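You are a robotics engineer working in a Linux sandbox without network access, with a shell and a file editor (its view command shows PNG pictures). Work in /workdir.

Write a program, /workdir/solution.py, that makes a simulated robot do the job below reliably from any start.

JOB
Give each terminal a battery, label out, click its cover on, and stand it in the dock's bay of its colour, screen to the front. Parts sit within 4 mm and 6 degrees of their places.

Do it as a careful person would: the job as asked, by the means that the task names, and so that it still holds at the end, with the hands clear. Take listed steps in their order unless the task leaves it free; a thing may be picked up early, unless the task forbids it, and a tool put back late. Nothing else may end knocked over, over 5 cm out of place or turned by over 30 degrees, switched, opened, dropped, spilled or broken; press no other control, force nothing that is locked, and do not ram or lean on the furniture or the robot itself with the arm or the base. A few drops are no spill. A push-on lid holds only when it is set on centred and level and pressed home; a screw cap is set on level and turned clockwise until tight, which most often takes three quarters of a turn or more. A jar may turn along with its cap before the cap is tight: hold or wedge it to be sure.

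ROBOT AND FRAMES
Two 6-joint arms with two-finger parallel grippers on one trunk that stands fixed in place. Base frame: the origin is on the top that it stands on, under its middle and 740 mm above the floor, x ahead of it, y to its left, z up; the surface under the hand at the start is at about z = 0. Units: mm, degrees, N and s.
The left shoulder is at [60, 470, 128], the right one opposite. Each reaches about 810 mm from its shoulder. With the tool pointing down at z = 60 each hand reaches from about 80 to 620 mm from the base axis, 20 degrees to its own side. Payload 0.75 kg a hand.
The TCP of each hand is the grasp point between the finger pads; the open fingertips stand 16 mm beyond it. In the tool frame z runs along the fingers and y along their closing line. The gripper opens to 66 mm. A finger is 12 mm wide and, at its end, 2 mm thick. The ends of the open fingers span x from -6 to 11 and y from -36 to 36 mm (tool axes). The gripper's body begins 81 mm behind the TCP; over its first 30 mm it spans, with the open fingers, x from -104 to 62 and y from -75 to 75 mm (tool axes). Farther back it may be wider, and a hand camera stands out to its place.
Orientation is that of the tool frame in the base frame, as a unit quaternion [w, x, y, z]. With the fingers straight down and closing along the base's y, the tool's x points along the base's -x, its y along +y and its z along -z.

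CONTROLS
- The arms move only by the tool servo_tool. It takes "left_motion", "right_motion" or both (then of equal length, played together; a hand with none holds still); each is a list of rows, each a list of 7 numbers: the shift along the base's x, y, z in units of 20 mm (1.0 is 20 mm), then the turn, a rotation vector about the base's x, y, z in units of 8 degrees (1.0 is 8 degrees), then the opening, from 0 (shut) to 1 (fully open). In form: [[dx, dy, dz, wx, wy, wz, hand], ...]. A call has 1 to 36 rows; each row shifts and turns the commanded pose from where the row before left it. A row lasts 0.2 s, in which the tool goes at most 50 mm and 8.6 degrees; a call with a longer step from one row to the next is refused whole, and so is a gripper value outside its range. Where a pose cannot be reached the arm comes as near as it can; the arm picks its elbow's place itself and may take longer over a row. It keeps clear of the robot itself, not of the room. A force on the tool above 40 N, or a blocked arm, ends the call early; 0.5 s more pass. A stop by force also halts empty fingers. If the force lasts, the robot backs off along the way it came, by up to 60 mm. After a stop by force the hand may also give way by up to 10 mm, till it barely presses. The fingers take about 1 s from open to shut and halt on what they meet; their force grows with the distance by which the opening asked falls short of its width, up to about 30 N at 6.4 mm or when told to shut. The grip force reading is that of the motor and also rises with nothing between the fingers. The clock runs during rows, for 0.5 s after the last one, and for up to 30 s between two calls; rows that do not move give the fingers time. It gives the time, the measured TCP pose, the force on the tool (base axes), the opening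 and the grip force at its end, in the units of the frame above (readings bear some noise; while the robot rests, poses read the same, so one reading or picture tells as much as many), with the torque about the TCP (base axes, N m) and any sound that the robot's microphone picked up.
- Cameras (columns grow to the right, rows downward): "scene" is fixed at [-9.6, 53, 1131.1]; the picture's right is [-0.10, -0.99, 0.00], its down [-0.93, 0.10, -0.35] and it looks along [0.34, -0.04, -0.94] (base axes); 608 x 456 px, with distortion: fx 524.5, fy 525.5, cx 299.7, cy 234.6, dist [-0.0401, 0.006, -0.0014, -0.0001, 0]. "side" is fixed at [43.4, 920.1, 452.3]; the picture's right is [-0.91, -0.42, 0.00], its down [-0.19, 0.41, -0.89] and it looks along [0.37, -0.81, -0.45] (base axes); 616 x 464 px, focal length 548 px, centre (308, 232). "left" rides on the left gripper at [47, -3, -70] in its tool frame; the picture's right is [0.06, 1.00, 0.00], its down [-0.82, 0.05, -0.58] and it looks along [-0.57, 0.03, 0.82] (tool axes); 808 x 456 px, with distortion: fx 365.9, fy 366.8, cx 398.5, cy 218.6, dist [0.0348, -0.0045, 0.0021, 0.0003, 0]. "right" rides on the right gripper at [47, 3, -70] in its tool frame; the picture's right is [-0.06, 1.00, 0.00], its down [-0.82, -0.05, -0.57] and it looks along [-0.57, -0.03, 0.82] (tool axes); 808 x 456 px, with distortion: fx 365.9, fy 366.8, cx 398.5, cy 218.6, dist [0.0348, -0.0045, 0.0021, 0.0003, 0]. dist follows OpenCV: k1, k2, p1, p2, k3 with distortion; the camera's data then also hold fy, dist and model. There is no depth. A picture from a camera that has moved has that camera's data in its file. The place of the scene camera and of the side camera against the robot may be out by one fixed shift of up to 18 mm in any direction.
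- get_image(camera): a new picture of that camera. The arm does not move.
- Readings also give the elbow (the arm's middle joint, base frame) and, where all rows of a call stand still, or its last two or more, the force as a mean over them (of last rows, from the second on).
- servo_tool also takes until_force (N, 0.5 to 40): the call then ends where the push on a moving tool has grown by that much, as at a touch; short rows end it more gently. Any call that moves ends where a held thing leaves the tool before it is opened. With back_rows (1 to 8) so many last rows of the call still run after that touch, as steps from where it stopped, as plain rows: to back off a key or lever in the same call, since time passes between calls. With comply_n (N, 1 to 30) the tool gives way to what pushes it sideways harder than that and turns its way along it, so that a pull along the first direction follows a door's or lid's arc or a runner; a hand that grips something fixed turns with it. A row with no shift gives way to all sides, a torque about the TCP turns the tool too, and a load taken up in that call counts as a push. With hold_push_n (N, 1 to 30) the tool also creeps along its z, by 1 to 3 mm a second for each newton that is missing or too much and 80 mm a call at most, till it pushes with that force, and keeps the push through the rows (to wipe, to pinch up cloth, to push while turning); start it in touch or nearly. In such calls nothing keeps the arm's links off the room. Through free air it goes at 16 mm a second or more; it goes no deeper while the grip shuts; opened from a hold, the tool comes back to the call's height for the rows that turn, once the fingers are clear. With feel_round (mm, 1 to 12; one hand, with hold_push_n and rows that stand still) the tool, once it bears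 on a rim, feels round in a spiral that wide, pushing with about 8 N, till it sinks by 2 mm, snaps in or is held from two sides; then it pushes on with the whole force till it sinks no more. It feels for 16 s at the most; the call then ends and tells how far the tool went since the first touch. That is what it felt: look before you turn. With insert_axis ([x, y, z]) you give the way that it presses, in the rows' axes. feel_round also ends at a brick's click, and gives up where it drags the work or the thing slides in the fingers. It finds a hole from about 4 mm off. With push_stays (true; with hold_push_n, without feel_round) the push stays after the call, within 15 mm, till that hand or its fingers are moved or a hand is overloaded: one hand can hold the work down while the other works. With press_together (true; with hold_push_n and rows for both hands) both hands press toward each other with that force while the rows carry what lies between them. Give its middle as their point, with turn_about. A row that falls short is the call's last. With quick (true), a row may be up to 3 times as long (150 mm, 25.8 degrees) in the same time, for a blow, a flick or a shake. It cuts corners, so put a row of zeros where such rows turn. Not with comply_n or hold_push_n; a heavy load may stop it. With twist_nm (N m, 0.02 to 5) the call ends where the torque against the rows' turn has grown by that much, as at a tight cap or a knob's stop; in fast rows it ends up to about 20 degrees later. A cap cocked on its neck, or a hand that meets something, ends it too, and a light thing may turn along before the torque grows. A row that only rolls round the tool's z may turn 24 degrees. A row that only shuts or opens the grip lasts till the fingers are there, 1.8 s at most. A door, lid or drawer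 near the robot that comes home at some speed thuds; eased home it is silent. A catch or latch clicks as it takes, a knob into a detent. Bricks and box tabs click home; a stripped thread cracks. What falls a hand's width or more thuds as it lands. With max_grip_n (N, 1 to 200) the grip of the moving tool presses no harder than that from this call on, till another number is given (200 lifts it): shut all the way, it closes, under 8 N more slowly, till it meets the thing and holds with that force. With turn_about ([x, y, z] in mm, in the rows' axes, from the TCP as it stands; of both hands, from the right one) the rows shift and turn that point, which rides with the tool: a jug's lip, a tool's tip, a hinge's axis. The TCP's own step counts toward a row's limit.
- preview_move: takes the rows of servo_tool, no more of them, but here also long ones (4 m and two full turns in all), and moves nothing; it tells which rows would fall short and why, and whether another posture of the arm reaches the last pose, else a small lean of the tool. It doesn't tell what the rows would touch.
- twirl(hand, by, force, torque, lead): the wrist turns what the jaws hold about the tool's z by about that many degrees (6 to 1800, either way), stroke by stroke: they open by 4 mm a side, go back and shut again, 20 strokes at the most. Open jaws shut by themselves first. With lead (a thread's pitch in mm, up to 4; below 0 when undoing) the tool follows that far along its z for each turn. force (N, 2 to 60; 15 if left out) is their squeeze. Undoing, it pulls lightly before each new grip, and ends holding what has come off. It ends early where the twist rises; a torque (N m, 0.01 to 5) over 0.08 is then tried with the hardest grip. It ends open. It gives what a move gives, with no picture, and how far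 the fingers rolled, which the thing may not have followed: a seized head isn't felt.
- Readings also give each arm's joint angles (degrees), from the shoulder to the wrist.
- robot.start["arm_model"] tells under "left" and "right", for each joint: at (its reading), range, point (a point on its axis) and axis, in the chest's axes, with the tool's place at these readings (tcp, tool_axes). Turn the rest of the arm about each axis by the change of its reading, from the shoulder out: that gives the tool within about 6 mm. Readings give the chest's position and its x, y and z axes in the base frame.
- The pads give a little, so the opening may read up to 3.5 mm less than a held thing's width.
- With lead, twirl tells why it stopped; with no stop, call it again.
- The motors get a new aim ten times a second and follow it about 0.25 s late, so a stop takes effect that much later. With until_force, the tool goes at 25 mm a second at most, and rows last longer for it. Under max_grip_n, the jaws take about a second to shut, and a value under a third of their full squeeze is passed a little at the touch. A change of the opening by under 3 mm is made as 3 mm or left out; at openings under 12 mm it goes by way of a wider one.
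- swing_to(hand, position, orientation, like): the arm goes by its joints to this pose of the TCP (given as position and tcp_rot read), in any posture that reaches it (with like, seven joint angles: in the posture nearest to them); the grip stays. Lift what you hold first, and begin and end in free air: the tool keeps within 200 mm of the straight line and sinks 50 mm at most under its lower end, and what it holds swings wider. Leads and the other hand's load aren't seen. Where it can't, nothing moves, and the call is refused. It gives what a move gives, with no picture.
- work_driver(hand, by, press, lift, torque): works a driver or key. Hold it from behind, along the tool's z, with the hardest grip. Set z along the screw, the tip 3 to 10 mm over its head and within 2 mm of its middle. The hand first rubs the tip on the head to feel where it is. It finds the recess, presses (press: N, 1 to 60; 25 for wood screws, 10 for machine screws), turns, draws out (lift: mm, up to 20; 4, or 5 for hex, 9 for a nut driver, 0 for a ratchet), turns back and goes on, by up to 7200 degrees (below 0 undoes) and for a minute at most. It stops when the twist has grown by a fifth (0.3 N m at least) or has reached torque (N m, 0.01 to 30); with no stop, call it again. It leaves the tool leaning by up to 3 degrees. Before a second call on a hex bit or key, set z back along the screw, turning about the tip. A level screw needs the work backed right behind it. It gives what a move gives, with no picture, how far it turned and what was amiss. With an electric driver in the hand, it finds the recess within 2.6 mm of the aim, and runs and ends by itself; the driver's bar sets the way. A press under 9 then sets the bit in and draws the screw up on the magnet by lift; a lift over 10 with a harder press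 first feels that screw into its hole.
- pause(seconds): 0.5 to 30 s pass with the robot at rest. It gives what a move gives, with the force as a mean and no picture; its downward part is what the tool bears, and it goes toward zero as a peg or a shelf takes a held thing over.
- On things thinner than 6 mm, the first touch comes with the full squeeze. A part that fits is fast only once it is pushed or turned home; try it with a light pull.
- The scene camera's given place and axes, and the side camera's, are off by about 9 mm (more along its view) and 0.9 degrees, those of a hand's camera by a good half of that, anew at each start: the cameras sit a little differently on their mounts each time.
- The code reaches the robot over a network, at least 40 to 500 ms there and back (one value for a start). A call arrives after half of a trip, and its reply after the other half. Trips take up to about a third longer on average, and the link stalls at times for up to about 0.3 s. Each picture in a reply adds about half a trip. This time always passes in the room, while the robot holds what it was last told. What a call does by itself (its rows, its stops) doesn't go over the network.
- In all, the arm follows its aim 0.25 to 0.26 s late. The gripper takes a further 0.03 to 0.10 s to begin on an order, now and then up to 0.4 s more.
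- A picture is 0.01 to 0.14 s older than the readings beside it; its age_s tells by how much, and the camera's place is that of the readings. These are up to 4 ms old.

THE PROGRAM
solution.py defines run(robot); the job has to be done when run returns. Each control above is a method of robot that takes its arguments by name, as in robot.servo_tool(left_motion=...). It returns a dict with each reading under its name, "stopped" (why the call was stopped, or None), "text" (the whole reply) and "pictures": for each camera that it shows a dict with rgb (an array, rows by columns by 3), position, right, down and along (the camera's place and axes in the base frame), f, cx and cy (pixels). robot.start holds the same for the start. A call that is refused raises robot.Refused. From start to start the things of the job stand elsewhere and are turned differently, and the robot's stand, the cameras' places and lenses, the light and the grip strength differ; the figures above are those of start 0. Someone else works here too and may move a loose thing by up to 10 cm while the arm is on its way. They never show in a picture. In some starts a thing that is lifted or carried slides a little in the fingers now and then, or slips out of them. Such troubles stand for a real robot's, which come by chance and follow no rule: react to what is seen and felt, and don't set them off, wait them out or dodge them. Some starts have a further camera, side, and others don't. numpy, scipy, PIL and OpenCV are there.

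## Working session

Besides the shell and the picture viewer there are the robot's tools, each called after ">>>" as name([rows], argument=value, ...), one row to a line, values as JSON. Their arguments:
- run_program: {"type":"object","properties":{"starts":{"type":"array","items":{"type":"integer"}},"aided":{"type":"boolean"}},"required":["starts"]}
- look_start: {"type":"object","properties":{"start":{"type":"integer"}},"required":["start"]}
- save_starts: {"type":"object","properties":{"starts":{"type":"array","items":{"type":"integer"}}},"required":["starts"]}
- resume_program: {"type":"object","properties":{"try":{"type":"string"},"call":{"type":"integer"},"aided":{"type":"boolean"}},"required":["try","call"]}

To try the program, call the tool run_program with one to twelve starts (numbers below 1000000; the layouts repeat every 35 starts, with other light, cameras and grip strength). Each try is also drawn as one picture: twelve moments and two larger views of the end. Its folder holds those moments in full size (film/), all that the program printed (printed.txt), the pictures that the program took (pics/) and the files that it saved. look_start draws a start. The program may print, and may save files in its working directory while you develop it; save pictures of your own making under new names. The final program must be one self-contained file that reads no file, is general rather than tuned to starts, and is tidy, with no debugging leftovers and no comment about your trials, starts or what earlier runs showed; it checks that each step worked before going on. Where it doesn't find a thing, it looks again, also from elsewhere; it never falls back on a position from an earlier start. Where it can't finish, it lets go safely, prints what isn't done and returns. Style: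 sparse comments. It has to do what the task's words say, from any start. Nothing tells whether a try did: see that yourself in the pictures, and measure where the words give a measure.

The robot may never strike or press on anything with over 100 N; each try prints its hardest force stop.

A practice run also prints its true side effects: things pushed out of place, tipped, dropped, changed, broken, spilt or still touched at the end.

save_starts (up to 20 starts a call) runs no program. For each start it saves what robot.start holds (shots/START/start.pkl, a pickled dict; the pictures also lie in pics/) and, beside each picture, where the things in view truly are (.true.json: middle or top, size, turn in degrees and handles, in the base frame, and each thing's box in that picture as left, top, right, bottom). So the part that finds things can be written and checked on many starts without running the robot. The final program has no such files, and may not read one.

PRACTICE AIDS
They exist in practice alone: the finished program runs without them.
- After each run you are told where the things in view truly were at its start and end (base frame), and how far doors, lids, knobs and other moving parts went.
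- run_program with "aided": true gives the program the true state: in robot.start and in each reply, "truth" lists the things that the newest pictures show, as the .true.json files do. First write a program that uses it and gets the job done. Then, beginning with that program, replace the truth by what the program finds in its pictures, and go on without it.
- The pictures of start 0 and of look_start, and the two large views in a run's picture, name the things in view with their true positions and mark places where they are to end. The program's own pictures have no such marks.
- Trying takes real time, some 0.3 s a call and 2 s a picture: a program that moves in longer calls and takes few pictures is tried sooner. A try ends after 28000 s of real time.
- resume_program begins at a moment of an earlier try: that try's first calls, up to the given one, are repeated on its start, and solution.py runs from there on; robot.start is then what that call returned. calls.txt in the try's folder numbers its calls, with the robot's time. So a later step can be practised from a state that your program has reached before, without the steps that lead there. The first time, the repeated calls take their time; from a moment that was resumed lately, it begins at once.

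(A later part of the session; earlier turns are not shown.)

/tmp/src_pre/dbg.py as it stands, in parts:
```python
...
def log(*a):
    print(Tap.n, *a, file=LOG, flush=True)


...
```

>>> run_program(starts=[112,113,114,115,116,117,118,119,120,121,122,123])

```text
start 112: the program ran to its end; ended at 704 s after 523 calls; force stops 0; side effects: none; picture: runs/031_start112/film.png
truly, at the start (base frame, mm): red terminal middle [358.0, 285.0, 11.0], turned 95.0 degrees; battery pack middle [492.0, -340.0, 9.0], turned 161.0 degrees; yellow terminal middle [346.0, 534.0, 11.0], turned 145.0 degrees; battery pack middle [155.0, -218.0, 9.0], turned 28.0 degrees; green terminal middle [247.0, 151.0, 11.0], turned 115.0 degrees; battery pack middle [359.0, 36.0, 9.0], turned -44.0 degrees; blue terminal middle [398.0, 383.0, 11.0], turned 102.0 degrees; battery pack middle [295.0, -375.0, 9.0], turned 170.0 degrees; battery cover middle [321.0, -55.0, 6.0], turned 100.0 degrees; battery cover middle [497.0, -238.0, 6.0], turned -97.0 degrees; battery cover middle [389.0, -243.0, 6.0], turned 90.0 degrees; battery cover middle [373.0, -377.0, 6.0], turned -96.0 degrees; terminal leaflet middle [629.0, 408.0, 133.0], turned -90.0 degrees
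truly, at the end (base frame, mm): red terminal middle [495.0, 173.0, 92.0], turned 90.0 degrees; battery pack middle [502.0, 173.0, 103.0], turned 90.0 degrees; yellow terminal middle [495.0, 83.0, 92.0], turned 90.0 degrees; battery pack middle [505.0, -97.0, 103.0], turned 90.0 degrees; green terminal middle [495.0, -7.0, 92.0], turned 90.0 degrees; battery pack middle [502.0, -7.0, 103.0], turned 90.0 degrees; blue terminal middle [495.0, -97.0, 92.0], turned 90.0 degrees; battery pack middle [505.0, 84.0, 103.0], turned 90.0 degrees; battery cover middle [511.0, -7.0, 104.0], turned 90.0 degrees; battery cover middle [511.0, 173.0, 104.0], turned -90.0 degrees; battery cover middle [512.0, -97.0, 104.0], turned 90.0 degrees; battery cover middle [511.0, 83.0, 104.0], turned -90.0 degrees; terminal leaflet middle [629.0, 408.0, 133.0], turned -90.0 degrees
the blue terminal is not where it was
calls 523 wall 1384 cpu 59

start 113: the program ran to its end; ended at 754 s after 506 calls; force stops 0; side effects: none; picture: runs/031_start113/film.png
truly, at the start (base frame, mm): red terminal middle [330.0, 238.0, 11.0], turned 91.0 degrees; battery pack middle [191.0, 138.0, 9.0], turned 48.0 degrees; yellow terminal middle [416.0, 447.0, 11.0], turned -67.0 degrees; battery pack middle [256.0, -347.0, 9.0], turned -175.0 degrees; green terminal middle [365.0, 55.0, 11.0], turned 45.0 degrees; battery pack middle [322.0, -137.0, 9.0], turned -95.0 degrees; blue terminal middle [400.0, 332.0, 11.0], turned -96.0 degrees; battery pack middle [539.0, -294.0, 9.0], turned -79.0 degrees; battery cover middle [406.0, -85.0, 6.0], turned -11.0 degrees; battery cover middle [411.0, -230.0, 6.0], turned -108.0 degrees; battery cover middle [290.0, -256.0,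 6.0], turned -93.0 degrees; battery cover middle [375.0, -365.0, 6.0], turned -43.0 degrees; terminal leaflet middle [630.0, 354.0, 133.0], turned -89.0 degrees
truly, at the end (base frame, mm): red terminal middle [495.0, 124.0, 92.0], turned 89.0 degrees; battery pack middle [505.0, -147.0, 103.0], turned 90.0 degrees; yellow terminal middle [495.0, 33.0, 92.0], turned 90.0 degrees; battery pack middle [502.0, 33.0, 103.0], turned 90.0 degrees; green terminal middle [495.0, -57.0, 92.0], turned 90.0 degrees; battery pack middle [502.0, -57.0, 103.0], turned 90.0 degrees; blue terminal middle [495.0, -146.0, 92.0], turned 90.0 degrees; battery pack middle [502.0, 124.0, 103.0], turned 90.0 degrees; battery cover middle [511.0, -57.0, 104.0], turned -90.0 degrees; battery cover middle [511.0, 124.0, 104.0], turned -91.0 degrees; battery cover middle [511.0, -146.0, 104.0], turned -90.0 degrees; battery cover middle [511.0, 33.0, 104.0], turned -90.0 degrees; terminal leaflet middle [630.0, 354.0, 133.0], turned -89.0 degrees
the battery is not where it was
calls 506 wall 1442 cpu 57

start 114: the program ran to its end; ended at 657 s after 507 calls; force stops 0; side effects: none; picture: runs/031_start114/film.png
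truly, at the start (base frame, mm): red terminal middle [236.0, 273.0, 11.0], turned 108.0 degrees; battery pack middle [184.0, -98.0, 9.0], turned -150.0 degrees; yellow terminal middle [325.0, 507.0, 11.0], turned 62.0 degrees; battery pack middle [266.0, -383.0, 9.0], turned -37.0 degrees; green terminal middle [323.0, 128.0, 11.0], turned -140.0 degrees; battery pack middle [272.0, -29.0, 9.0], turned -81.0 degrees; blue terminal middle [345.0, 376.0, 11.0], turned 89.0 degrees; battery pack middle [454.0, -344.0, 9.0], turned -96.0 degrees; battery cover middle [356.0, -100.0, 6.0], turned -82.0 degrees; battery cover middle [401.0, -214.0, 6.0], turned -58.0 degrees; battery cover middle [293.0, -197.0, 6.0], turned -98.0 degrees; battery cover middle [354.0, -381.0, 6.0], turned -96.0 degrees; terminal leaflet middle [579.0, 408.0, 133.0], turned -90.0 degrees
truly, at the end (base frame, mm): red terminal middle [445.0, 172.0, 92.0], turned 90.0 degrees; battery pack middle [452.0, 172.0, 103.0], turned 90.0 degrees; yellow terminal middle [445.0, 84.0, 92.0], turned 90.0 degrees; battery pack middle [452.0, 83.0, 103.0], turned 90.0 degrees; green terminal middle [445.0, -8.0, 92.0], turned 90.0 degrees; battery pack middle [452.0, -8.0, 103.0], turned 90.0 degrees; blue terminal middle [445.0, -97.0, 92.0], turned 90.0 degrees; battery pack middle [455.0, -98.0, 103.0], turned 90.0 degrees; battery cover middle [461.0, -8.0, 104.0], turned -90.0 degrees; battery cover middle [461.0, 172.0, 104.0], turned -90.0 degrees; battery cover middle [461.0, -97.0, 104.0], turned -90.0 degrees; battery cover middle [461.0, 84.0, 104.0], turned -90.0 degrees; terminal leaflet middle [579.0, 408.0, 133.0], turned -90.0 degrees
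the battery is not where it was
calls 507 wall 1367 cpu 61

start 115: the program ran to its end; ended at 801 s after 507 calls; force stops 0; side effects: none; picture: runs/031_start115/film.png
truly, at the start (base frame, mm): red terminal middle [379.0, 235.0, 11.0], turned 90.0 degrees; battery pack middle [301.0, -150.0, 9.0], turned 60.0 degrees; yellow terminal middle [350.0, 492.0, 11.0], turned 146.0 degrees; battery pack middle [627.0, -412.0, 9.0], turned -46.0 degrees; green terminal middle [311.0, 70.0, 11.0], turned 121.0 degrees; battery pack middle [272.0, -59.0, 9.0], turned 122.0 degrees; blue terminal middle [381.0, 356.0, 11.0], turned 78.0 degrees; battery pack middle [212.0, -408.0, 9.0], turned 21.0 degrees; battery cover middle [402.0, -156.0, 6.0], turned 122.0 degrees; battery cover middle [411.0, -248.0, 6.0], turned -56.0 degrees; battery cover middle [296.0, -269.0, 6.0], turned -121.0 degrees; battery cover middle [436.0, -456.0, 6.0], turned -83.0 degrees; terminal leaflet middle [616.0, 296.0, 133.0], turned -83.0 degrees
truly, at the end (base frame, mm): red terminal middle [495.0, 124.0, 92.0], turned 89.0 degrees; battery pack middle [502.0, 123.0, 103.0], turned 89.0 degrees; yellow terminal middle [494.0, 33.0, 92.0], turned 90.0 degrees; battery pack middle [504.0, -148.0, 103.0], turned 90.0 degrees; green terminal middle [494.0, -58.0, 92.0], turned 90.0 degrees; battery pack middle [502.0, -58.0, 103.0], turned 90.0 degrees; blue terminal middle [494.0, -148.0, 92.0], turned 90.0 degrees; battery pack middle [502.0, 33.0, 103.0], turned 90.0 degrees; battery cover middle [511.0, -58.0, 104.0], turned 90.0 degrees; battery cover middle [511.0, 123.0, 104.0], turned -91.0 degrees; battery cover middle [511.0, -148.0, 104.0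], turned -90.0 degrees; battery cover middle [511.0, 33.0, 104.0], turned -90.0 degrees; terminal leaflet middle [616.0, 296.0, 133.0], turned -83.0 degrees
the green terminal has moved
calls 507 wall 1506 cpu 57

start 116: the program ran to its end; ended at 657 s after 516 calls; force stops 0; side effects: none; picture: runs/031_start116/film.png
truly, at the start (base frame, mm): red terminal middle [327.0, 275.0, 11.0], turned -92.0 degrees; battery pack middle [94.0, -199.0, 9.0], turned -178.0 degrees; yellow terminal middle [303.0, 532.0, 11.0], turned 94.0 degrees; battery pack middle [157.0, -107.0, 9.0], turned 26.0 degrees; green terminal middle [333.0, 111.0, 11.0], turned 146.0 degrees; battery pack middle [316.0, -8.0, 9.0], turned 61.0 degrees; blue terminal middle [386.0, 373.0, 11.0], turned 78.0 degrees; battery pack middle [301.0, -308.0, 9.0], turned -75.0 degrees; battery cover middle [381.0, -80.0, 6.0], turned -83.0 degrees; battery cover middle [268.0, -128.0, 6.0], turned -112.0 degrees; battery cover middle [416.0, -198.0, 6.0], turned -82.0 degrees; battery cover middle [300.0, -413.0, 6.0], turned -47.0 degrees; terminal leaflet middle [631.0, 397.0, 133.0], turned -91.0 degrees
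truly, at the end (base frame, mm): red terminal middle [495.0, 173.0, 92.0], turned 89.0 degrees; battery pack middle [504.0, 82.0, 103.0], turned 90.0 degrees; yellow terminal middle [495.0, 82.0, 92.0], turned 90.0 degrees; battery pack middle [502.0, 172.0, 103.0], turned 89.0 degrees; green terminal middle [495.0, -6.0, 92.0], turned 90.0 degrees; battery pack middle [503.0, -7.0, 103.0], turned 90.0 degrees; blue terminal middle [495.0, -98.0, 92.0], turned 90.0 degrees; battery pack middle [505.0, -98.0, 103.0], turned 90.0 degrees; battery cover middle [512.0, -6.0, 104.0], turned -90.0 degrees; battery cover middle [511.0, -98.0, 104.0], turned -90.0 degrees; battery cover middle [511.0, 173.0, 104.0], turned -91.0 degrees; battery cover middle [511.0, 82.0, 104.0], turned -90.0 degrees; terminal leaflet middle [631.0, 397.0, 133.0], turned -91.0 degrees
the green terminal is not where it was
calls 516 wall 1329 cpu 58

start 117: the program ran to its end; ended at 620 s after 488 calls; force stops 0; side effects: none; picture: runs/031_start117/film.png
truly, at the start (base frame, mm): red terminal middle [331.0, 185.0, 11.0], turned 88.0 degrees; battery pack middle [341.0, -144.0, 9.0], turned 95.0 degrees; yellow terminal middle [350.0, 417.0, 11.0], turned -48.0 degrees; battery pack middle [315.0, -568.0, 9.0], turned -21.0 degrees; green terminal middle [278.0, -19.0, 11.0], turned 87.0 degrees; battery pack middle [264.0, -343.0, 9.0], turned -116.0 degrees; blue terminal middle [415.0, 282.0, 11.0], turned -100.0 degrees; battery pack middle [172.0, -265.0, 9.0], turned -5.0 degrees; battery cover middle [339.0, -231.0, 6.0], turned -143.0 degrees; battery cover middle [381.0, -317.0, 6.0], turned -84.0 degrees; battery cover middle [462.0, -403.0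, 6.0], turned -100.0 degrees; battery cover middle [350.0, -421.0, 6.0], turned -102.0 degrees; terminal leaflet middle [626.0, 298.0, 133.0], turned -88.0 degrees
truly, at the end (base frame, mm): red terminal middle [494.0, 74.0, 92.0], turned 90.0 degrees; battery pack middle [502.0, -108.0, 103.0], turned 90.0 degrees; yellow terminal middle [494.0, -16.0, 92.0], turned 90.0 degrees; battery pack middle [502.0, -16.0, 103.0], turned 90.0 degrees; green terminal middle [494.0, -108.0, 92.0], turned 90.0 degrees; battery pack middle [502.0, 73.0, 103.0], turned 90.0 degrees; blue terminal middle [495.0, -196.0, 92.0], turned 90.0 degrees; battery pack middle [505.0, -197.0, 103.0], turned 90.0 degrees; battery cover middle [511.0, -108.0, 104.0], turned -90.0 degrees; battery cover middle [511.0, 74.0, 104.0], turned -90.0 degrees; battery cover middle [511.0, -196.0, 104.0], turned -90.0 degrees; battery cover middle [511.0, -16.0, 104.0], turned -90.0 degrees; terminal leaflet middle [626.0, 298.0, 133.0], turned -88.0 degrees; steel roller middle [455.0, 725.0, 24.0], turned -90.0 degrees
the cover is not where it was
calls 488 wall 1309 cpu 57

start 118: the program ran to its end; ended at 835 s after 555 calls; force stops 0; side effects: none; picture: runs/031_start118/film.png
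truly, at the start (base frame, mm): red terminal middle [363.0, 224.0, 11.0], turned 91.0 degrees; battery pack middle [363.0, -23.0, 9.0], turned -37.0 degrees; yellow terminal middle [281.0, 477.0, 11.0], turned 52.0 degrees; battery pack middle [183.0, -391.0, 9.0], turned 105.0 degrees; green terminal middle [343.0, 91.0, 11.0], turned 75.0 degrees; battery pack middle [553.0, -404.0, 9.0], turned -2.0 degrees; blue terminal middle [363.0, 314.0, 11.0], turned 107.0 degrees; battery pack middle [257.0, -181.0, 9.0], turned -141.0 degrees; battery cover middle [398.0, -162.0, 6.0], turned -121.0 degrees; battery cover middle [516.0, -259.0, 6.0], turned -69.0 degrees; battery cover middle [275.0, -327.0, 6.0], turned -61.0 degrees; battery cover middle [468.0, -360.0, 6.0], turned -25.0 degrees; terminal leaflet middle [612.0, 322.0, 133.0], turned -84.0 degrees
truly, at the end (base frame, mm): red terminal middle [495.0, 123.0, 92.0], turned 90.0 degrees; battery pack middle [502.0, -58.0, 103.0], turned 90.0 degrees; yellow terminal middle [494.0, 34.0, 92.0], turned 90.0 degrees; battery pack middle [502.0, 34.0, 103.0], turned 90.0 degrees; green terminal middle [494.0, -57.0, 92.0], turned 90.0 degrees; battery pack middle [505.0, -148.0, 103.0], turned 90.0 degrees; blue terminal middle [494.0, -148.0, 92.0], turned 90.0 degrees; battery pack middle [503.0, 123.0, 103.0], turned 90.0 degrees; battery cover middle [511.0, -57.0, 104.0], turned -90.0 degrees; battery cover middle [512.0, 123.0, 104.0], turned -90.0 degrees; battery cover middle [511.0, 34.0, 104.0], turned -90.0 degrees; battery cover middle [511.0, -148.0, 104.0], turned -90.0 degrees; terminal leaflet middle [612.0, 322.0, 133.0], turned -84.0 degrees
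the cover is not where it was
the yellow terminal is not where it was
calls 555 wall 1575 cpu 64

start 119: the program ran to its end; ended at 690 s after 553 calls; force stops 0; side effects: none; picture: runs/031_start119/film.png
truly, at the start (base frame, mm): red terminal middle [319.0, 291.0, 11.0], turned 81.0 degrees; battery pack middle [314.0, -8.0, 9.0], turned 91.0 degrees; yellow terminal middle [430.0, 505.0, 11.0], turned 8.0 degrees; battery pack middle [342.0, 78.0, 9.0], turned 137.0 degrees; green terminal middle [286.0, 193.0, 11.0], turned 81.0 degrees; battery pack middle [208.0, -308.0, 9.0], turned 5.0 degrees; blue terminal middle [285.0, 405.0, 11.0], turned 112.0 degrees; battery pack middle [279.0, -484.0, 9.0], turned 136.0 degrees; battery cover middle [290.0, -87.0, 6.0], turned -62.0 degrees; battery cover middle [397.0, -99.0, 6.0], turned -93.0 degrees; battery cover middle [478.0, -204.0, 6.0], turned -90.0 degrees; battery cover middle [514.0, -327.0, 6.0], turned -45.0 degrees; terminal leaflet middle [635.0, 411.0, 133.0], turned -89.0 degrees
truly, at the end (base frame, mm): red terminal middle [495.0, 174.0, 92.0], turned 90.0 degrees; battery pack middle [502.0, 173.0, 103.0], turned 90.0 degrees; yellow terminal middle [494.0, 84.0, 92.0], turned 90.0 degrees; battery pack middle [506.0, -7.0, 103.0], turned 90.0 degrees; green terminal middle [496.0, -6.0, 92.0], turned 90.0 degrees; battery pack middle [504.0, -97.0, 103.0], turned 89.0 degrees; blue terminal middle [495.0, -97.0, 92.0], turned 90.0 degrees; battery pack middle [505.0, 84.0, 103.0], turned 90.0 degrees; battery cover middle [511.0, 174.0, 104.0], turned -90.0 degrees; battery cover middle [512.0, -6.0, 104.0], turned -90.0 degrees; battery cover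 middle [511.0, -97.0, 104.0], turned -90.0 degrees; battery cover middle [511.0, 84.0, 104.0], turned -90.0 degrees; terminal leaflet middle [635.0, 411.0, 133.0], turned -89.0 degrees
the dock has moved
calls 553 wall 1441 cpu 62

start 120: the program ran to its end; ended at 933 s after 626 calls; force stops 0; side effects: none; picture: runs/031_start120/film.png
truly, at the start (base frame, mm): red terminal middle [254.0, 191.0, 11.0], turned 73.0 degrees; battery pack middle [204.0, -60.0, 9.0], turned 149.0 degrees; yellow terminal middle [312.0, 458.0, 11.0], turned 129.0 degrees; battery pack middle [275.0, -263.0, 9.0], turned 30.0 degrees; green terminal middle [374.0, -35.0, 11.0], turned -85.0 degrees; battery pack middle [237.0, -173.0, 9.0], turned -131.0 degrees; blue terminal middle [426.0, 223.0, 11.0], turned 118.0 degrees; battery pack middle [465.0, -544.0, 9.0], turned -67.0 degrees; battery cover middle [401.0, -151.0, 6.0], turned -16.0 degrees; battery cover middle [482.0, -262.0, 6.0], turned -98.0 degrees; battery cover middle [495.0, -350.0, 6.0], turned -102.0 degrees; battery cover middle [348.0, -424.0, 6.0], turned -128.0 degrees; terminal leaflet middle [629.0, 358.0, 133.0], turned -90.0 degrees
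truly, at the end (base frame, mm): red terminal middle [495.0, 124.0, 92.0], turned 90.0 degrees; battery pack middle [502.0, -57.0, 103.0], turned 90.0 degrees; yellow terminal middle [494.0, 33.0, 92.0], turned 90.0 degrees; battery pack middle [505.0, -148.0, 103.0], turned 90.0 degrees; green terminal middle [495.0, -58.0, 92.0], turned 90.0 degrees; battery pack middle [502.0, 123.0, 103.0], turned 90.0 degrees; blue terminal middle [495.0, -147.0, 92.0], turned 90.0 degrees; battery pack middle [502.0, 32.0, 103.0], turned 90.0 degrees; battery cover middle [511.0, -58.0, 104.0], turned 90.0 degrees; battery cover middle [511.0, 124.0, 104.0], turned -90.0 degrees; battery cover middle [512.0, -147.0, 104.0], turned -90.0 degrees; battery cover middle [511.0, 33.0, 104.0], turned -90.0 degrees; terminal leaflet middle [629.0, 358.0, 133.0], turned -90.0 degrees
the right arm was stopped
the right arm was stopped
calls 626 wall 1759 cpu 69

start 121: the program ran to its end; ended at 849 s after 563 calls; force stops 0; side effects: none; picture: runs/031_start121/film.png
truly, at the start (base frame, mm): red terminal middle [263.0, 173.0, 11.0], turned 87.0 degrees; battery pack middle [138.0, -297.0, 9.0], turned -18.0 degrees; yellow terminal middle [341.0, 441.0, 11.0], turned 132.0 degrees; battery pack middle [306.0, -109.0, 9.0], turned 97.0 degrees; green terminal middle [256.0, 35.0, 11.0], turned 120.0 degrees; battery pack middle [549.0, -479.0, 9.0], turned -120.0 degrees; blue terminal middle [281.0, 282.0, 11.0], turned -79.0 degrees; battery pack middle [189.0, -574.0, 9.0], turned -72.0 degrees; battery cover middle [345.0, -214.0, 6.0], turned -97.0 degrees; battery cover middle [250.0, -264.0, 6.0], turned -97.0 degrees; battery cover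 middle [437.0, -404.0, 6.0], turned -71.0 degrees; battery cover middle [264.0, -376.0, 6.0], turned -168.0 degrees; terminal leaflet middle [582.0, 261.0, 133.0], turned -87.0 degrees
truly, at the end (base frame, mm): red terminal middle [445.0, 74.0, 92.0], turned 90.0 degrees; battery pack middle [452.0, 73.0, 103.0], turned 90.0 degrees; yellow terminal middle [445.0, -16.0, 92.0], turned 90.0 degrees; battery pack middle [452.0, -107.0, 103.0], turned 90.0 degrees; green terminal middle [445.0, -107.0, 92.0], turned 90.0 degrees; battery pack middle [455.0, -197.0, 103.0], turned 90.0 degrees; blue terminal middle [445.0, -196.0, 92.0], turned 90.0 degrees; battery pack middle [452.0, -16.0, 103.0], turned 90.0 degrees; battery cover middle [461.0, -107.0, 104.0], turned -90.0 degrees; battery cover middle [461.0, 74.0, 104.0], turned -90.0 degrees; battery cover middle [461.0, -196.0, 104.0], turned -90.0 degrees; battery cover middle [461.0, -16.0, 104.0], turned -90.0 degrees; terminal leaflet middle [582.0, 261.0, 133.0], turned -87.0 degrees; steel roller middle [405.0, 725.0, 24.0], turned -90.0 degrees
the battery does not go on the green terminal
calls 563 wall 1619 cpu 63

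start 122: the program ran to its end; ended at 897 s after 533 calls; force stops 0; side effects: none; picture: runs/031_start122/film.png
truly, at the start (base frame, mm): red terminal middle [250.0, 185.0, 11.0], turned 102.0 degrees; battery pack middle [283.0, -353.0, 9.0], turned 8.0 degrees; yellow terminal middle [287.0, 444.0, 11.0], turned 132.0 degrees; battery pack middle [590.0, -447.0, 9.0], turned 42.0 degrees; green terminal middle [304.0, 0.0, 11.0], turned 35.0 degrees; battery pack middle [278.0, -167.0, 9.0], turned -128.0 degrees; blue terminal middle [413.0, 227.0, 11.0], turned 93.0 degrees; battery pack middle [248.0, -485.0, 9.0], turned -73.0 degrees; battery cover middle [501.0, -317.0, 6.0], turned -24.0 degrees; battery cover middle [383.0, -257.0, 6.0], turned -56.0 degrees; battery cover middle [500.0, -468.0, 6.0], turned 106.0 degrees; battery cover middle [319.0, -593.0, 6.0], turned 14.0 degrees; terminal leaflet middle [638.0, 266.0, 133.0], turned -89.0 degrees
truly, at the end (base frame, mm): red terminal middle [495.0, 74.0, 92.0], turned 90.0 degrees; battery pack middle [502.0, 74.0, 103.0], turned 90.0 degrees; yellow terminal middle [495.0, -16.0, 92.0], turned 90.0 degrees; battery pack middle [505.0, -197.0, 103.0], turned 91.0 degrees; green terminal middle [494.0, -107.0, 92.0], turned 90.0 degrees; battery pack middle [502.0, -106.0, 103.0], turned 90.0 degrees; blue terminal middle [495.0, -197.0, 92.0], turned 91.0 degrees; battery pack middle [502.0, -16.0, 103.0], turned 90.0 degrees; battery cover middle [511.0, 73.0, 104.0], turned -90.0 degrees; battery cover middle [511.0, -107.0, 104.0], turned -90.0 degrees; battery cover middle [512.0, -197.0, 104.0], turned 91.0 degrees; battery cover middle [511.0, -16.0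, 104.0], turned 90.0 degrees; terminal leaflet middle [638.0, 266.0, 133.0], turned -89.0 degrees; steel roller middle [455.0, 725.0, 24.0], turned -90.0 degrees
calls 533 wall 1649 cpu 61

start 123: the program ran to its end; ended at 666 s after 543 calls; force stops 0; side effects: none; picture: runs/031_start123/film.png
truly, at the start (base frame, mm): red terminal middle [306.0, 249.0, 11.0], turned -69.0 degrees; battery pack middle [190.0, 86.0, 9.0], turned 156.0 degrees; yellow terminal middle [257.0, 464.0, 11.0], turned 89.0 degrees; battery pack middle [267.0, -211.0, 9.0], turned -77.0 degrees; green terminal middle [357.0, 109.0, 11.0], turned 56.0 degrees; battery pack middle [315.0, -138.0, 9.0], turned -68.0 degrees; blue terminal middle [390.0, 370.0, 11.0], turned 90.0 degrees; battery pack middle [243.0, -384.0, 9.0], turned 69.0 degrees; battery cover middle [387.0, -51.0, 6.0], turned 37.0 degrees; battery cover middle [414.0, -193.0, 6.0], turned 130.0 degrees; battery cover middle [364.0, -285.0, 6.0], turned -72.0 degrees; battery cover middle [389.0, -388.0, 6.0], turned -87.0 degrees; terminal leaflet middle [628.0, 395.0, 133.0], turned -87.0 degrees
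truly, at the end (base frame, mm): red terminal middle [495.0, 173.0, 92.0], turned 90.0 degrees; battery pack middle [502.0, 173.0, 103.0], turned 90.0 degrees; yellow terminal middle [495.0, 82.0, 92.0], turned 90.0 degrees; battery pack middle [505.0, -98.0, 103.0], turned 90.0 degrees; green terminal middle [495.0, -8.0, 92.0], turned 90.0 degrees; battery pack middle [502.0, -8.0, 103.0], turned 90.0 degrees; blue terminal middle [495.0, -97.0, 92.0], turned 90.0 degrees; battery pack middle [505.0, 83.0, 103.0], turned 90.0 degrees; battery cover middle [512.0, -7.0, 104.0], turned 90.0 degrees; battery cover middle [512.0, 173.0, 104.0], turned 90.0 degrees; battery cover middle [511.0, -97.0, 104.0], turned -90.0 degrees; battery cover middle [511.0, 82.0, 104.0], turned -90.0 degrees; terminal leaflet middle [628.0, 395.0, 133.0], turned -87.0 degrees
the cover did not click
calls 543 wall 1407 cpu 59
```

```bash
cd /workdir; cat dev/sb.sh; for s in 119 123; do echo == $s; grep -v ' sag' runs/031_start$s/log.txt | grep -B22 -A14 SETBACK | cut -c1-130; done
```

```text
#!/bin/bash
# sb.sh RUN [before] [after]: setbacks of one run
grep -v -e "REPLY None" -e " sag " /workdir/runs/$1/log.txt 2>/dev/null | grep -B${2:-4} -A${3:-1} SETBACK | cut -c1-${W:-150} | head -${N:-50}
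== 119
112   align [-0.6 -0.3  2. ] 0.5
114 look l ...+.....+. 0.1s
114   align [ 0.1 -0.7  1.2] 0.4
115 clasp green terminal 55.4
117 look l ...+.....+. 0.1s
117 held [ 1.1 -0.1 -1.4  0.1  0.3 -0.2]
117 handover [175.  -50.  160.   35.2 -84.9  35.2]
120 look r ++.+....++. 0.1s
122 look r +..+....++. 0.1s
122   align [ 1.2 -0.8  2.5] 1.7
124 look r +..+....++. 0.1s
124   align [ 0.  -2.4 -3. ] 0.7
126 look r +..+....++. 0.1s
126   align [-0.3  0.1 -0.5] 0.3
128 look r +..+.....+. 0.1s
128   align [5.  2.4 4.4] 0.8
130 look r +..+.....+. 0.1s
130   align [-0.7  0.2  0.4] 0.3
131 clasp green terminal 55.4
134 look r +..+.....+. 0.1s
134 held [-0.3  0.2 -0.7 -0.1 -0.2  0.3]
137 look r +..+....... 0.1s
137 SETBACK the dock has moved
140 put green terminal [ 210.   -10.    32.6 -173.9   46.6    0. ]
142 look r .+.++....+. 0.1s
144 look r .+.++....+. 0.1s
148 look r ++.+++...+. 0.1s
148 pick green terminal right [210.4  -8.9  32.4 174.  -45.8  -0.1] [  0.   50.   10.5  19.6 -19.6  88.4]
150 look r .+.+++...+. 0.1s
152 look r .+.+++...+. 0.1s
152   align [0.9 0.2 0.5] 0.3
154 look r .+.++....+. 0.1s
154   align [ 1.4  0.2 -1.1] 0.5
155 clasp green terminal 55.4
157 look r .+.++....+. 0.1s
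157 held [-2.  -0.2  1.2  0.2 -0.8  0.6]
159 look r +..+....... 0.1s
== 123
320 look r ......++ 0.1s
320   align [0.5 2.4 1. ] 0.8
322 look r ......++ 0.1s
322   align [-0.2  5.1  3.1] 0.5
324 look r ......++ 0.1s
324   align [ 0.6  0.5 -0.4] 0.3
325 clasp cover 45.2
327 look r ......++ 0.1s
327 held [ 0.5 -0.   1.5 -0.   0.6  0.3]
330 look r +...+.+. 0.1s
332 look r ....+.+. 0.1s
332   align [-1.7  1.3  2. ] 0.6
334 look r ....+.+. 0.1s
334   align [-2.8  0.1  2.1] 0.4
336 look r ....+.+. 0.1s
336   align [0.1 0.2 2.2] 0.5
338 look r ....+.+. 0.1s
338   lowered [-1.1  1.8  1.3  0.   0.1  0.2] [0.3, 1.8, 6.0]
339 press 14 [3.3, 7.8, 18.8] [219.6 -13.1  43.3]
340 press 20 [2.2, 2.1, 20.0] [219.2 -13.5  41.8]
341 press 26 [4.1, 7.3, 26.7] [219.2 -13.5  41.7]
342 press 32 [3.8, 7.5, 30.8] [219.1 -13.8  40.6]
342 SETBACK the cover did not click
345 put cover [ 190. -230.    0.    0.    0.   90.]
347 look r ......+. 0.1s
349 look r ......+. 0.1s
353 look r +....++. 0.2s
353 pick cover right [ 188.9 -232.3    0.1   -0.     0.    90.6] [ -0.   -3.   20.  127.3 127.3   0. ]
355 look r .....+++ 0.1s
357 look r ......+. 0.1s
357   align [1.2 3.4 1.9] 0.7
359 look r ......+. 0.1s
359   align [-0.5 -1.5 -2. ] 0.5
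361 look r ......+. 0.1s
361   align [0.6 0.3 1.3] 0.2
362 clasp cover 45.2
364 look r ......+. 0.1s
```

```bash
cd /workdir; for s in 121; do echo == $s; grep -v -e ' sag' -e ' look' runs/031_start$s/log.txt | grep -B22 -A24 SETBACK | cut -c1-130; done; grep -e REPLY -e SETB -e found runs/031_start1{20,18}/log.txt | cut -c1-200; grep -v '{} $' tmp/mc1.txt | grep -v LIMIT | cut -c1-300; wc -l tmp/mc1.txt
```

```text
== 121
35   align [0.8 1.2 1.1] 0.4
36 clasp battery 35.1
38 held [-0.9  0.  -1.3 -0.1  0.6  0. ]
43   align [0.8 0.7 0.8] 0.3
45   align [0.9 0.9 1.9] 0.4
47   align [-1.1 -0.5  1.3] 0.4
49   align [-0.8 -0.4  0.8] 0.3
51   lowered [ 0.4 -0.9 11.2 -1.9 -0.4 -0.1] [1.0, -0.5, 6.6]
54   align [-2.3  1.1 -1.4] 0.7
56   align [-1.2  0.5 -0.4] 0.3
58   align [-1.1  0.3 -0.4] 0.4
60   align [-0.1  0.2 -0.7] 0.2
62   lowered [ 1.1 -1.5 11.8 -1.2 -0.4  0.3] [1.0, 1.7, 6.3]
65   align [ 0.4 -1.6 -3.6] 1.0
67   align [ 0.1 -0.4 -0. ] 0.3
69   lowered [ 1.  -1.1 12.4 -0.3 -0.3 -0. ] [0.3, 2.2, 9.3]
72   align [-0.7 -1.9 -3.2] 0.4
74   align [0.  1.  2.4] 0.1
76   align [ 0.3  1.7 -0.9] 0.5
78   align [-0.9 -1.6 -0.9] 0.6
80   align [-1.  -0.2 -1.2] 0.3
82   lowered [ 0.2 -0.6 11.7 -1.5 -0.3 -0.2] [1.6, 7.7, 8.7]
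83 SETBACK the battery does not go on the green terminal
86 put battery [ 170. -210.    0.    0.    0.  120.]
94 pick battery right [ 169.9 -210.5    0.1    0.     0.   120.2] [ -0.   -3.   26.  127.3 127.3   0. ]
98   align [0.9 1.1 3.1] 0.5
100   align [ 1.2  0.  -0.5] 0.2
101 clasp battery 35.1
103 held [-1.4  0.  -0.2 -0.1  0.5  0.2]
108   align [0.9 1.1 1.3] 0.3
110   align [ 0.4 -1.  -2.9] 0.4
112   align [-0.2  0.3 -1.1] 0.2
114   lowered [-0.3  0.7  6.8 -0.1 -0.1  0. ] [1.3, -0.6, 2.7]
117 seated battery [ 0.3  0.4  1.   0.8 -0.2  0.1]
118 pick cover right [ 337.6 -213.7   -0.1    0.    -0.    82.5] [ -0.   -3.   20.  127.3 127.3   0. ]
122   align [0.9 0.3 0.5] 0.2
124   align [0.8 0.4 0.8] 0.3
125 clasp cover 45.1
127 held [-0.7 -0.  -0.9  0.1  0.1  0. ]
132   align [-2.3  0.3 -0.7] 0.3
134   align [0.  0.7 4.4] 0.4
136   align [0.2 1.2 3.8] 0.4
138   align [ 1.  -0.3  1.5] 0.1
140   lowered [ 0.2  0.   2.1 -0.2 -0.2  0.1] [2.2, 7.5, 6.2]
141 press 14 [-2.5, 0.7, 14.6] [242.9  29.5  40.3]
145 seated cover [-0.  -0.2 -0.2 -0.7 -0.7  0.5]
146 pick green terminal left [251.8  34.2  -0.4   0.1   0.1 120.4] [ -0.  -11.   20.  127.3 127.3   0. ]
runs/031_start120/log.txt:33 REPLY stopped in row 4 (right hand): the held thing left the tool; the commanded pose is now the measured one {}
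runs/031_start120/log.txt:33 SETBACK the right arm was stopped
runs/031_start120/log.txt:40 found green terminal [374.  -31.9  -0.   -0.1  -0.1 -83.8] 0 False
runs/031_start120/log.txt:312 REPLY stopped in row 3 (right hand): the held thing left the tool; the commanded pose is now the measured one {}
runs/031_start120/log.txt:312 SETBACK the right arm was stopped
runs/031_start120/log.txt:319 found red terminal [226.1  -8.2   0.3   0.3   0.4  90.8] 0 False
runs/031_start118/log.txt:432 SETBACK the cover is not where it was
runs/031_start118/log.txt:439 found cover [ 217.8 -334.4   -0.3    0.4   -0.1  126.3] 0 False
runs/031_start118/log.txt:459 SETBACK the yellow terminal is not where it was
runs/031_start118/log.txt:471 found yellow terminal [231.1  -8.9  -0.3   0.1  -1.   90.2] 0 False
027_start100 132 ok picks 21 cpu 30 {'the left arm has no free way': 1} 
55 tmp/mc1.txt
```

```bash
cd /workdir; cat > tmp/low.py <<'EOF'
import glob,re,numpy as np,collections
np.set_printoptions(precision=1,suppress=True,linewidth=200)
num=lambda s:np.array(re.findall(r'-?\d+\.?\d*',s),float)
B=[];Cv=[]
for f in sorted(glob.glob('runs/0*/log.txt')):
    kind=None;tries=[];press=[];al=None;na=0
    for l in open(f):
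        if ' align ' in l: al=num(l.split('align')[1]);na+=1
        if ' held ' in l: na=0
        if ' pick ' in l or 'seated' in l or 'SETBACK' in l:
            if tries: (B if kind=='battery' else Cv).append((f[5:-8],n0,tries,press,l.split()[1],na))
            tries=[];press=[]
            if ' pick ' in l: kind=l.split()[2]
        if 'lowered' in l:
            if not tries: n0=l.split()[0]
            tries.append(num(l.split('lowered')[1]))
        if ' press ' in l: press.append(int(l.split()[2]))
for name,R in (('battery',B),('cover',Cv)):
    print(name,len(R),collections.Counter((len(r[2]),r[4]) for r in R),'aligns',np.mean([r[5] for r in R]))
    a=np.array([r[2][0] for r in R]);print(' first: mean',a.mean(0),'sd',a.std(0))
    for r in R:
        if len(r[2])>2 or r[4]!='seated' or len(r[3])>1: print(' ',r[0],r[1],*[t[:3] for t in r[2]],r[3],r[4])
a=np.array([r[2][0] for r in B]);c=a[:,2]>9.5
for i in (0,1):
    e=np.arange(-2,2.1,.4);print('xy'[i],[f'{m:.1f}:{c[(a[:,i]>=m-.2)&(a[:,i]<m+.2)].sum()}/{((a[:,i]>=m-.2)&(a[:,i]<m+.2)).sum()}' for m in e])
a=np.array([r[2][-1] for r in Cv]);d=np.hypot(a[:,0],a[:,1]);print(np.histogram(d,np.arange(0,2.6,.3))[0])
EOF
./py tmp/low.py
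```

```text
battery 192 Counter({(1, 'seated'): 149, (2, 'seated'): 32, (3, 'seated'): 8, (4, 'seated'): 2, (4, 'SETBACK'): 1}) aligns 3.421875
 first: mean [ 0.3  0.   7.   0.  -0.2  0.1  0.4  1.   4.3] sd [1.2 0.8 2.9 0.4 0.4 0.2 1.2 2.5 3. ]
  026_start85 77 [ 2.7  0.5 12.1] [ 3.   1.8 12.4] [ 3.1 -0.6 12. ] [-0.4  0.7  7.7] [] seated
  027_start101 364 [ 1.3 -2.1 12. ] [ 4.2 -2.1 12.4] [-0.1 -0.   5.7] [] seated
  027_start102 694 [ 2.1 -1.6 12.2] [ 2.5 -1.1 12.1] [-0.5  1.2  4.3] [] seated
  027_start103 531 [ 0.8  2.6 11.5] [0.5 3.2 9.5] [-0.4  0.1  4.7] [] seated
  030_start107 247 [ 1.4  2.4 12. ] [ 2.6  2.2 12.3] [-0.2 -0.6  5.6] [] seated
  030_start108 565 [ 1.7 -0.8 11.3] [ 2.4 -1.1 11.4] [0.4 0.4 7.1] [] seated
  030_start16 78 [ 0.8 -2.1 10.6] [ 2.  -2.6 13.2] [ 0.5 -2.  11.5] [-0.4  0.7  4.4] [] seated
  031_start112 433 [ 3.  -0.3 12. ] [ 2.7 -0.5 12. ] [-0.5  0.6  5.5] [] seated
  031_start120 83 [ 2.2  1.  12.4] [ 4.1  0.8 11.9] [-0.5  0.   6.1] [] seated
  031_start121 51 [ 0.4 -0.9 11.2] [ 1.1 -1.5 11.8] [ 1.  -1.1 12.4] [ 0.2 -0.6 11.7] [] SETBACK
  031_start122 314 [ 3.  -0.6 12.4] [ 3.2 -0.7 11.6] [-0.4  0.1  5.1] [] seated
cover 215 Counter({(1, 'seated'): 147, (2, 'seated'): 39, (4, 'SETBACK'): 18, (3, 'seated'): 7, (1, 'SETBACK'): 2, (4, 'seated'): 1, (2, 'SETBACK'): 1}) aligns 4.246511627906977
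 first: mean [ 0.5 -0.4  3.   0.  -0.2  0.   0.8  1.9  6.9] sd [1.1 0.7 2.1 0.2 0.3 0.3 1.6 4.  3.1]
  026_start81 301 [ 3.  -0.7  6. ] [-0.1 -0.8  1.5] [14, 20] seated
  026_start82 440 [1.7 0.7 6.1] [ 2.1 -1.8  5.9] [ 1.9 -0.5  6.1] [ 0.4 -0.1  1.3] [14, 20] seated
  026_start88 85 [-0.3 -0.9  1.9] [14, 20] seated
  026_start89 107 [2.2 2.  6. ] [ 0.2 -0.3  3.2] [14, 20] seated
  026_start91 89 [ 3.  -2.5  6. ] [ 0.4 -0.2  1.6] [14, 20] seated
  026_start93 217 [-0.3 -0.4  1.9] [14, 20] seated
  026_start93 326 [-0.3 -0.8  1.4] [14, 20] seated
  026_start94 93 [ 1.5 -1.5  3.8] [-0.2  0.1  1.5] [14, 20] seated
  027_start101 237 [ 3.4 -0.2  6.4] [ 2.6 -1.   6.3] [-0.3  0.5  1.6] [14] seated
  027_start102 584 [ 1.6 -0.8  6. ] [0.4 0.3 2.4] [14, 20] seated
  027_start103 245 [ 1.5 -0.3  6.4] [ 2.  -0.6  6.3] [-0.4  0.6  2.8] [14, 20] seated
  027_start16 111 [ 0.2 -0.3  1.2] [14, 20] seated
  027_start16 366 [ 2.1 -1.1  6.2] [ 0.6 -0.4  6.1] [0.4 0.1 6.1] [ 1.9 -0.9  6. ] [] SETBACK
  027_start16 423 [0.5 0.6 5.9] [ 0.9 -0.7  6.1] [ 0.9 -0.2  6.2] [0.6 0.2 5.9] [] SETBACK
  027_start16 480 [ 2.1 -0.5  6. ] [ 1.3 -0.   6.1] [] SETBACK
  027_start16 531 [ 2.2 -1.2  6.4] [ 2.1 -0.5  6.3] [0.2 0.  6.1] [1.9 0.4 6.1] [] SETBACK
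  027_start16 582 [ 0.6 -0.8  6.2] [ 1.6 -1.1  6.1] [ 0.2 -0.   6.2] [ 0.1 -0.1  6. ] [] SETBACK
  027_start16 639 [ 2.1 -1.1  6.2] [ 0.6 -0.3  6. ] [ 0.8 -0.3  6. ] [ 2.9 -0.7  6.1] [] SETBACK
  027_start16 702 [0.5 0.3 6.1] [ 1.3 -0.7  6.1] [ 2.8 -0.8  6.3] [ 1.4 -1.1  6.1] [] SETBACK
  027_start16 767 [ 1.4 -0.8  6.1] [ 1.1 -1.3  6.3] [0.5 0.1 6.1] [ 2.1 -0.4  5.9] [] SETBACK
  027_start16 830 [ 1.9 -1.9  6. ] [ 1.  -0.7  6.5] [ 2. -2.  6.] [ 2.7 -0.5  6.1] [] SETBACK
  027_start16 889 [-0.2 -0.4  6.1] [ 2.  -1.   6.3] [1.1 0.6 6.5] [ 1.9 -0.5  6.1] [] SETBACK
  027_start36 230 [ 2.5 -0.9  6.3] [-0.3 -0.5  3.4] [14, 20] seated
  027_start69 486 [-0.3 -0.4  1.3] [14, 20] seated
  027_start85 103 [1.9 0.5 6.6] [ 2.3 -0.1  6.4] [0.1 0.8 1.9] [14] seated
  027_start85 400 [-0.4  0.4  2. ] [14, 20] seated
  027_start97 89 [ 3.6 -1.9  6. ] [] SETBACK
  027_start97 142 [ 0.1 -0.3  1.9] [14, 20] seated
  027_start97 622 [ 0.5 -1.   1.4] [14, 20] seated
  027_start98 520 [ 1.9 -0.5  6.3] [ 0.4 -1.   6.2] [ 1.3 -0.3  5.7] [ 0.9 -0.8  5.9] [] SETBACK
  027_start98 581 [ 0.  -0.5  6. ] [ 1.7 -0.4  5.8] [1.4 0.3 6.2] [0.9 0.1 5.8] [] SETBACK
  027_start98 636 [ 2.9 -0.3  6. ] [-0.1  0.1  6. ] [1.5 0.1 6.1] [ 0.8 -0.6  6.1] [] SETBACK
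  027_start98 683 [ 0.5 -0.4  6. ] [ 1.1 -0.8  6. ] [ 0.6 -0.4  5.9] [ 2.2 -0.7  6.2] [] SETBACK
  027_start98 736 [ 0.6 -0.4  6.2] [0.3 0.5 6. ] [2.1 0.  6.1] [ 1.3 -1.2  5.9] [] SETBACK
  027_start98 785 [ 1.1 -0.9  6. ] [ 2.  -0.3  6.3] [ 1.4 -0.4  6.1] [0.6 0.2 6. ] [] SETBACK
  027_start98 832 [0.1 0.2 6. ] [ 1.9 -0.5  6.1] [-0.1  0.2  5.9] [ 0.5 -0.8  5.7] [] SETBACK
  027_start98 889 [0.2 0.5 6.2] [ 1.5 -1.1  6.1] [1.3 0.3 5.9] [ 1.7 -0.3  6. ] [] SETBACK
  027_start98 938 [ 1.  -0.8  5.8] [1.6 0.5 6.1] [ 0.7 -0.4  6. ] [ 0.5 -0.5  5.7] [] SETBACK
  029_start12 378 [-0.4 -0.1  1.6] [14, 20] seated
  029_start12 503 [1.7 2.7 3.7] [-0.3 -0.8  2.1] [14, 20] seated
  029_start12 627 [-0.1 -0.6  3. ] [14, 20] seated
  030_start104 586 [ 2.1 -0.1  6.1] [ 2.2 -0.   6.3] [-0.2 -0.1  2.1] [14] seated
  030_start107 512 [ 2.  -0.5  6.3] [1.9 0.9 6.2] [-0.3 -0.4  1.4] [14, 20] seated
  030_start108 607 [-0.3 -0.5  1.8] [14, 20] seated
  030_start109 85 [3.4 1.2 6.2] [-0.5 -0.8  1.7] [14, 20] seated
  030_start109 237 [-0.1 -0.9  1.6] [14, 20] seated
  030_start110 333 [0.6 1.5 4.9] [ 0.1 -1.1  2.3] [14, 20] seated
  030_start111 234 [-0.1  0.7  3.1] [14, 20] seated
  030_start111 646 [0.4 0.2 1.8] [14, 20] seated
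  030_start16 135 [-0.4 -0.3  2. ] [14, 20] seated
  030_start16 430 [ 0.1 -0.5  3.3] [14, 20] seated
  030_start36 273 [ 3.  -1.1  6.3] [-0.4 -0.4  1.6] [14, 20] seated
  030_start36 611 [2.7 0.1 5.9] [ 2.3 -0.2  6. ] [-0.  -0.8  1.4] [14] seated
  031_start113 215 [ 2.4 -0.5  6.1] [-0.1 -0.5  2.7] [14, 20] seated
  031_start113 337 [ 0.5 -0.2  1.4] [14, 20] seated
  031_start113 451 [2.6 0.3 6.7] [-0.3  0.1  1.8] [14, 20] seated
  031_start115 210 [-0.4 -0.4  2.3] [14, 20] seated
  031_start115 455 [-0.4  0.   1.6] [14, 20] seated
  031_start117 201 [ 0.2 -0.8  1.4] [14, 20] seated
  031_start119 243 [ 0.4 -2.7  5.5] [0.  1.  1.8] [14, 20] seated
  031_start120 276 [ 2.6 -0.5  6.3] [ 2.1 -1.1  6.1] [-0.  -0.2  3.4] [14] seated
  031_start122 83 [3.  2.1 6.5] [ 0.2 -0.9  2.2] [14, 20] seated
  031_start123 338 [-1.1  1.8  1.3] [14, 20, 26, 32] SETBACK
  031_start123 491 [-0.4 -0.3  1.3] [14, 20] seated
x ['-2.0:0/0', '-1.6:0/0', '-1.2:0/0', '-0.8:0/4', '-0.4:1/80', '-0.0:0/29', '0.4:3/32', '0.8:2/10', '1.2:1/1', '1.6:3/3', '2.0:4/4']
y ['-2.0:2/2', '-1.6:3/3', '-1.2:5/7', '-0.8:8/16', '-0.4:7/31', '-0.0:5/43', '0.4:2/46', '0.8:2/25', '1.2:1/10', '1.6:2/3', '2.0:0/0']
[26 94 55 24  2  5  2  4]
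```

```bash
cd /workdir; cat >> tmp/low.py <<'EOF'
a=np.array([r[2][-1] for r in B if r[4]=='seated']);d=np.hypot(a[:,0],a[:,1]);print(np.histogram(d,np.arange(0,2.6,.3))[0])
EOF
./py tmp/low.py | tail -1; grep -v ' sag' runs/031_start118/log.txt | awk '$1>=448 && $1<=475' | cut -c1-120; grep ' sag' runs/031_start119/log.txt | awk '$1>=128 && $1<=140'; cat tmp/one.py; ./py tmp/one.py 031_start118:459:yellow
```

```text
[20 70 70 20 11  0  0  0]
448 look r .....+ 0.1s
448 held [-1.5  0.  -0.2  0.  -0.2  0.2]
451 look r ..+..+ 0.1s
453 look r ..+..+ 0.1s
453   align [1.1 1.4 2.5] 0.6
455 look r ..+..+ 0.1s
455   align [-1.2 -0.4 -0.4] 0.2
457 look r ..+..+ 0.1s
457   align [-1.  -1.3 -0.9] 0.4
459 look r ..x..+ 0.1s
459 SETBACK the yellow terminal is not where it was
464 look r +._..+ 0.2s
466 look r ++_+++ 0.2s
469 look l +.+.+. 1.3s
471 look l +++++. 0.4s
471 found yellow terminal [231.1  -8.9  -0.3   0.1  -1.   90.2] 0 False
471 put cover [ 190. -230.    0.    0.    0.   90.]
474 look r .....+ 0.0s
129     sag right [-1.4  0.1  1.6 -6.2 -2.   5.9] [ 0.   0.  -0.   0.1  0.   0.1]
133     sag left [ 0.  -0.2 -1.4 -1.3  1.2  0.8] [-0.   0.3  0.3  0.6  0.1  0. ]
135     sag left [ 0.   0.1 -1.2 -0.8  1.2  0.8] [-0.7 -0.1  1.6  1.4 -1.6 -1.2]
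136     sag right [-1.4  0.1  1.5 -6.1 -2.   5.9] [ 1.6 -1.3 -0.4  3.4  0.3 -2.8]
140     sag right [ 0.2 -1.2  1.2 -2.8 -1.8  3.2] [-0.  -1.3  1.8  0.1 -0.7  0.1]
from rp import *
ims=[]
for a in sys.argv[1:]:
    run,n,name=a.split(':');n=int(n);w,arm=at(run,n)
    ts=[t for t in w.things if t.name.startswith(name) and t.known]
    t=min(ts,key=lambda t:np.linalg.norm((t.T-arm.T)[:3,3]))
    fit=C.View.fit;got=[]
    def f(s,shape,exp,*aa,**k):
        r=fit(s,shape,exp,*aa,**k)
        if shape is t.shape and r and np.linalg.norm((arm.camera@exp-t.T)[:3,3])<6: got.append((arm.camera@exp@C.pose(r.shift[:3],r.shift[3:]),r));print(a,r.shift,'%.2f'%r.quality)
        return r
    C.View.fit=f;v=w.look(arm);C.View.fit=fit
    ims.append(fitshow(w,arm,v,t,got[0][0],float(os.environ.get("S",1.5))))
ims+=[ims[0]*0]*(len(ims)%2)
cv2.imwrite("/workdir/tmp/m.png",np.vstack([np.hstack(ims[i:i+2]) for i in range(0,len(ims),2)]))
031_start118:459:yellow [ 0.1  0.  -0.1 -0.  -0.  -0. ] 0.52
031_start118:459:yellow [ 0.1  0.  -0.   0.  -0.  -0. ] 0.51
```

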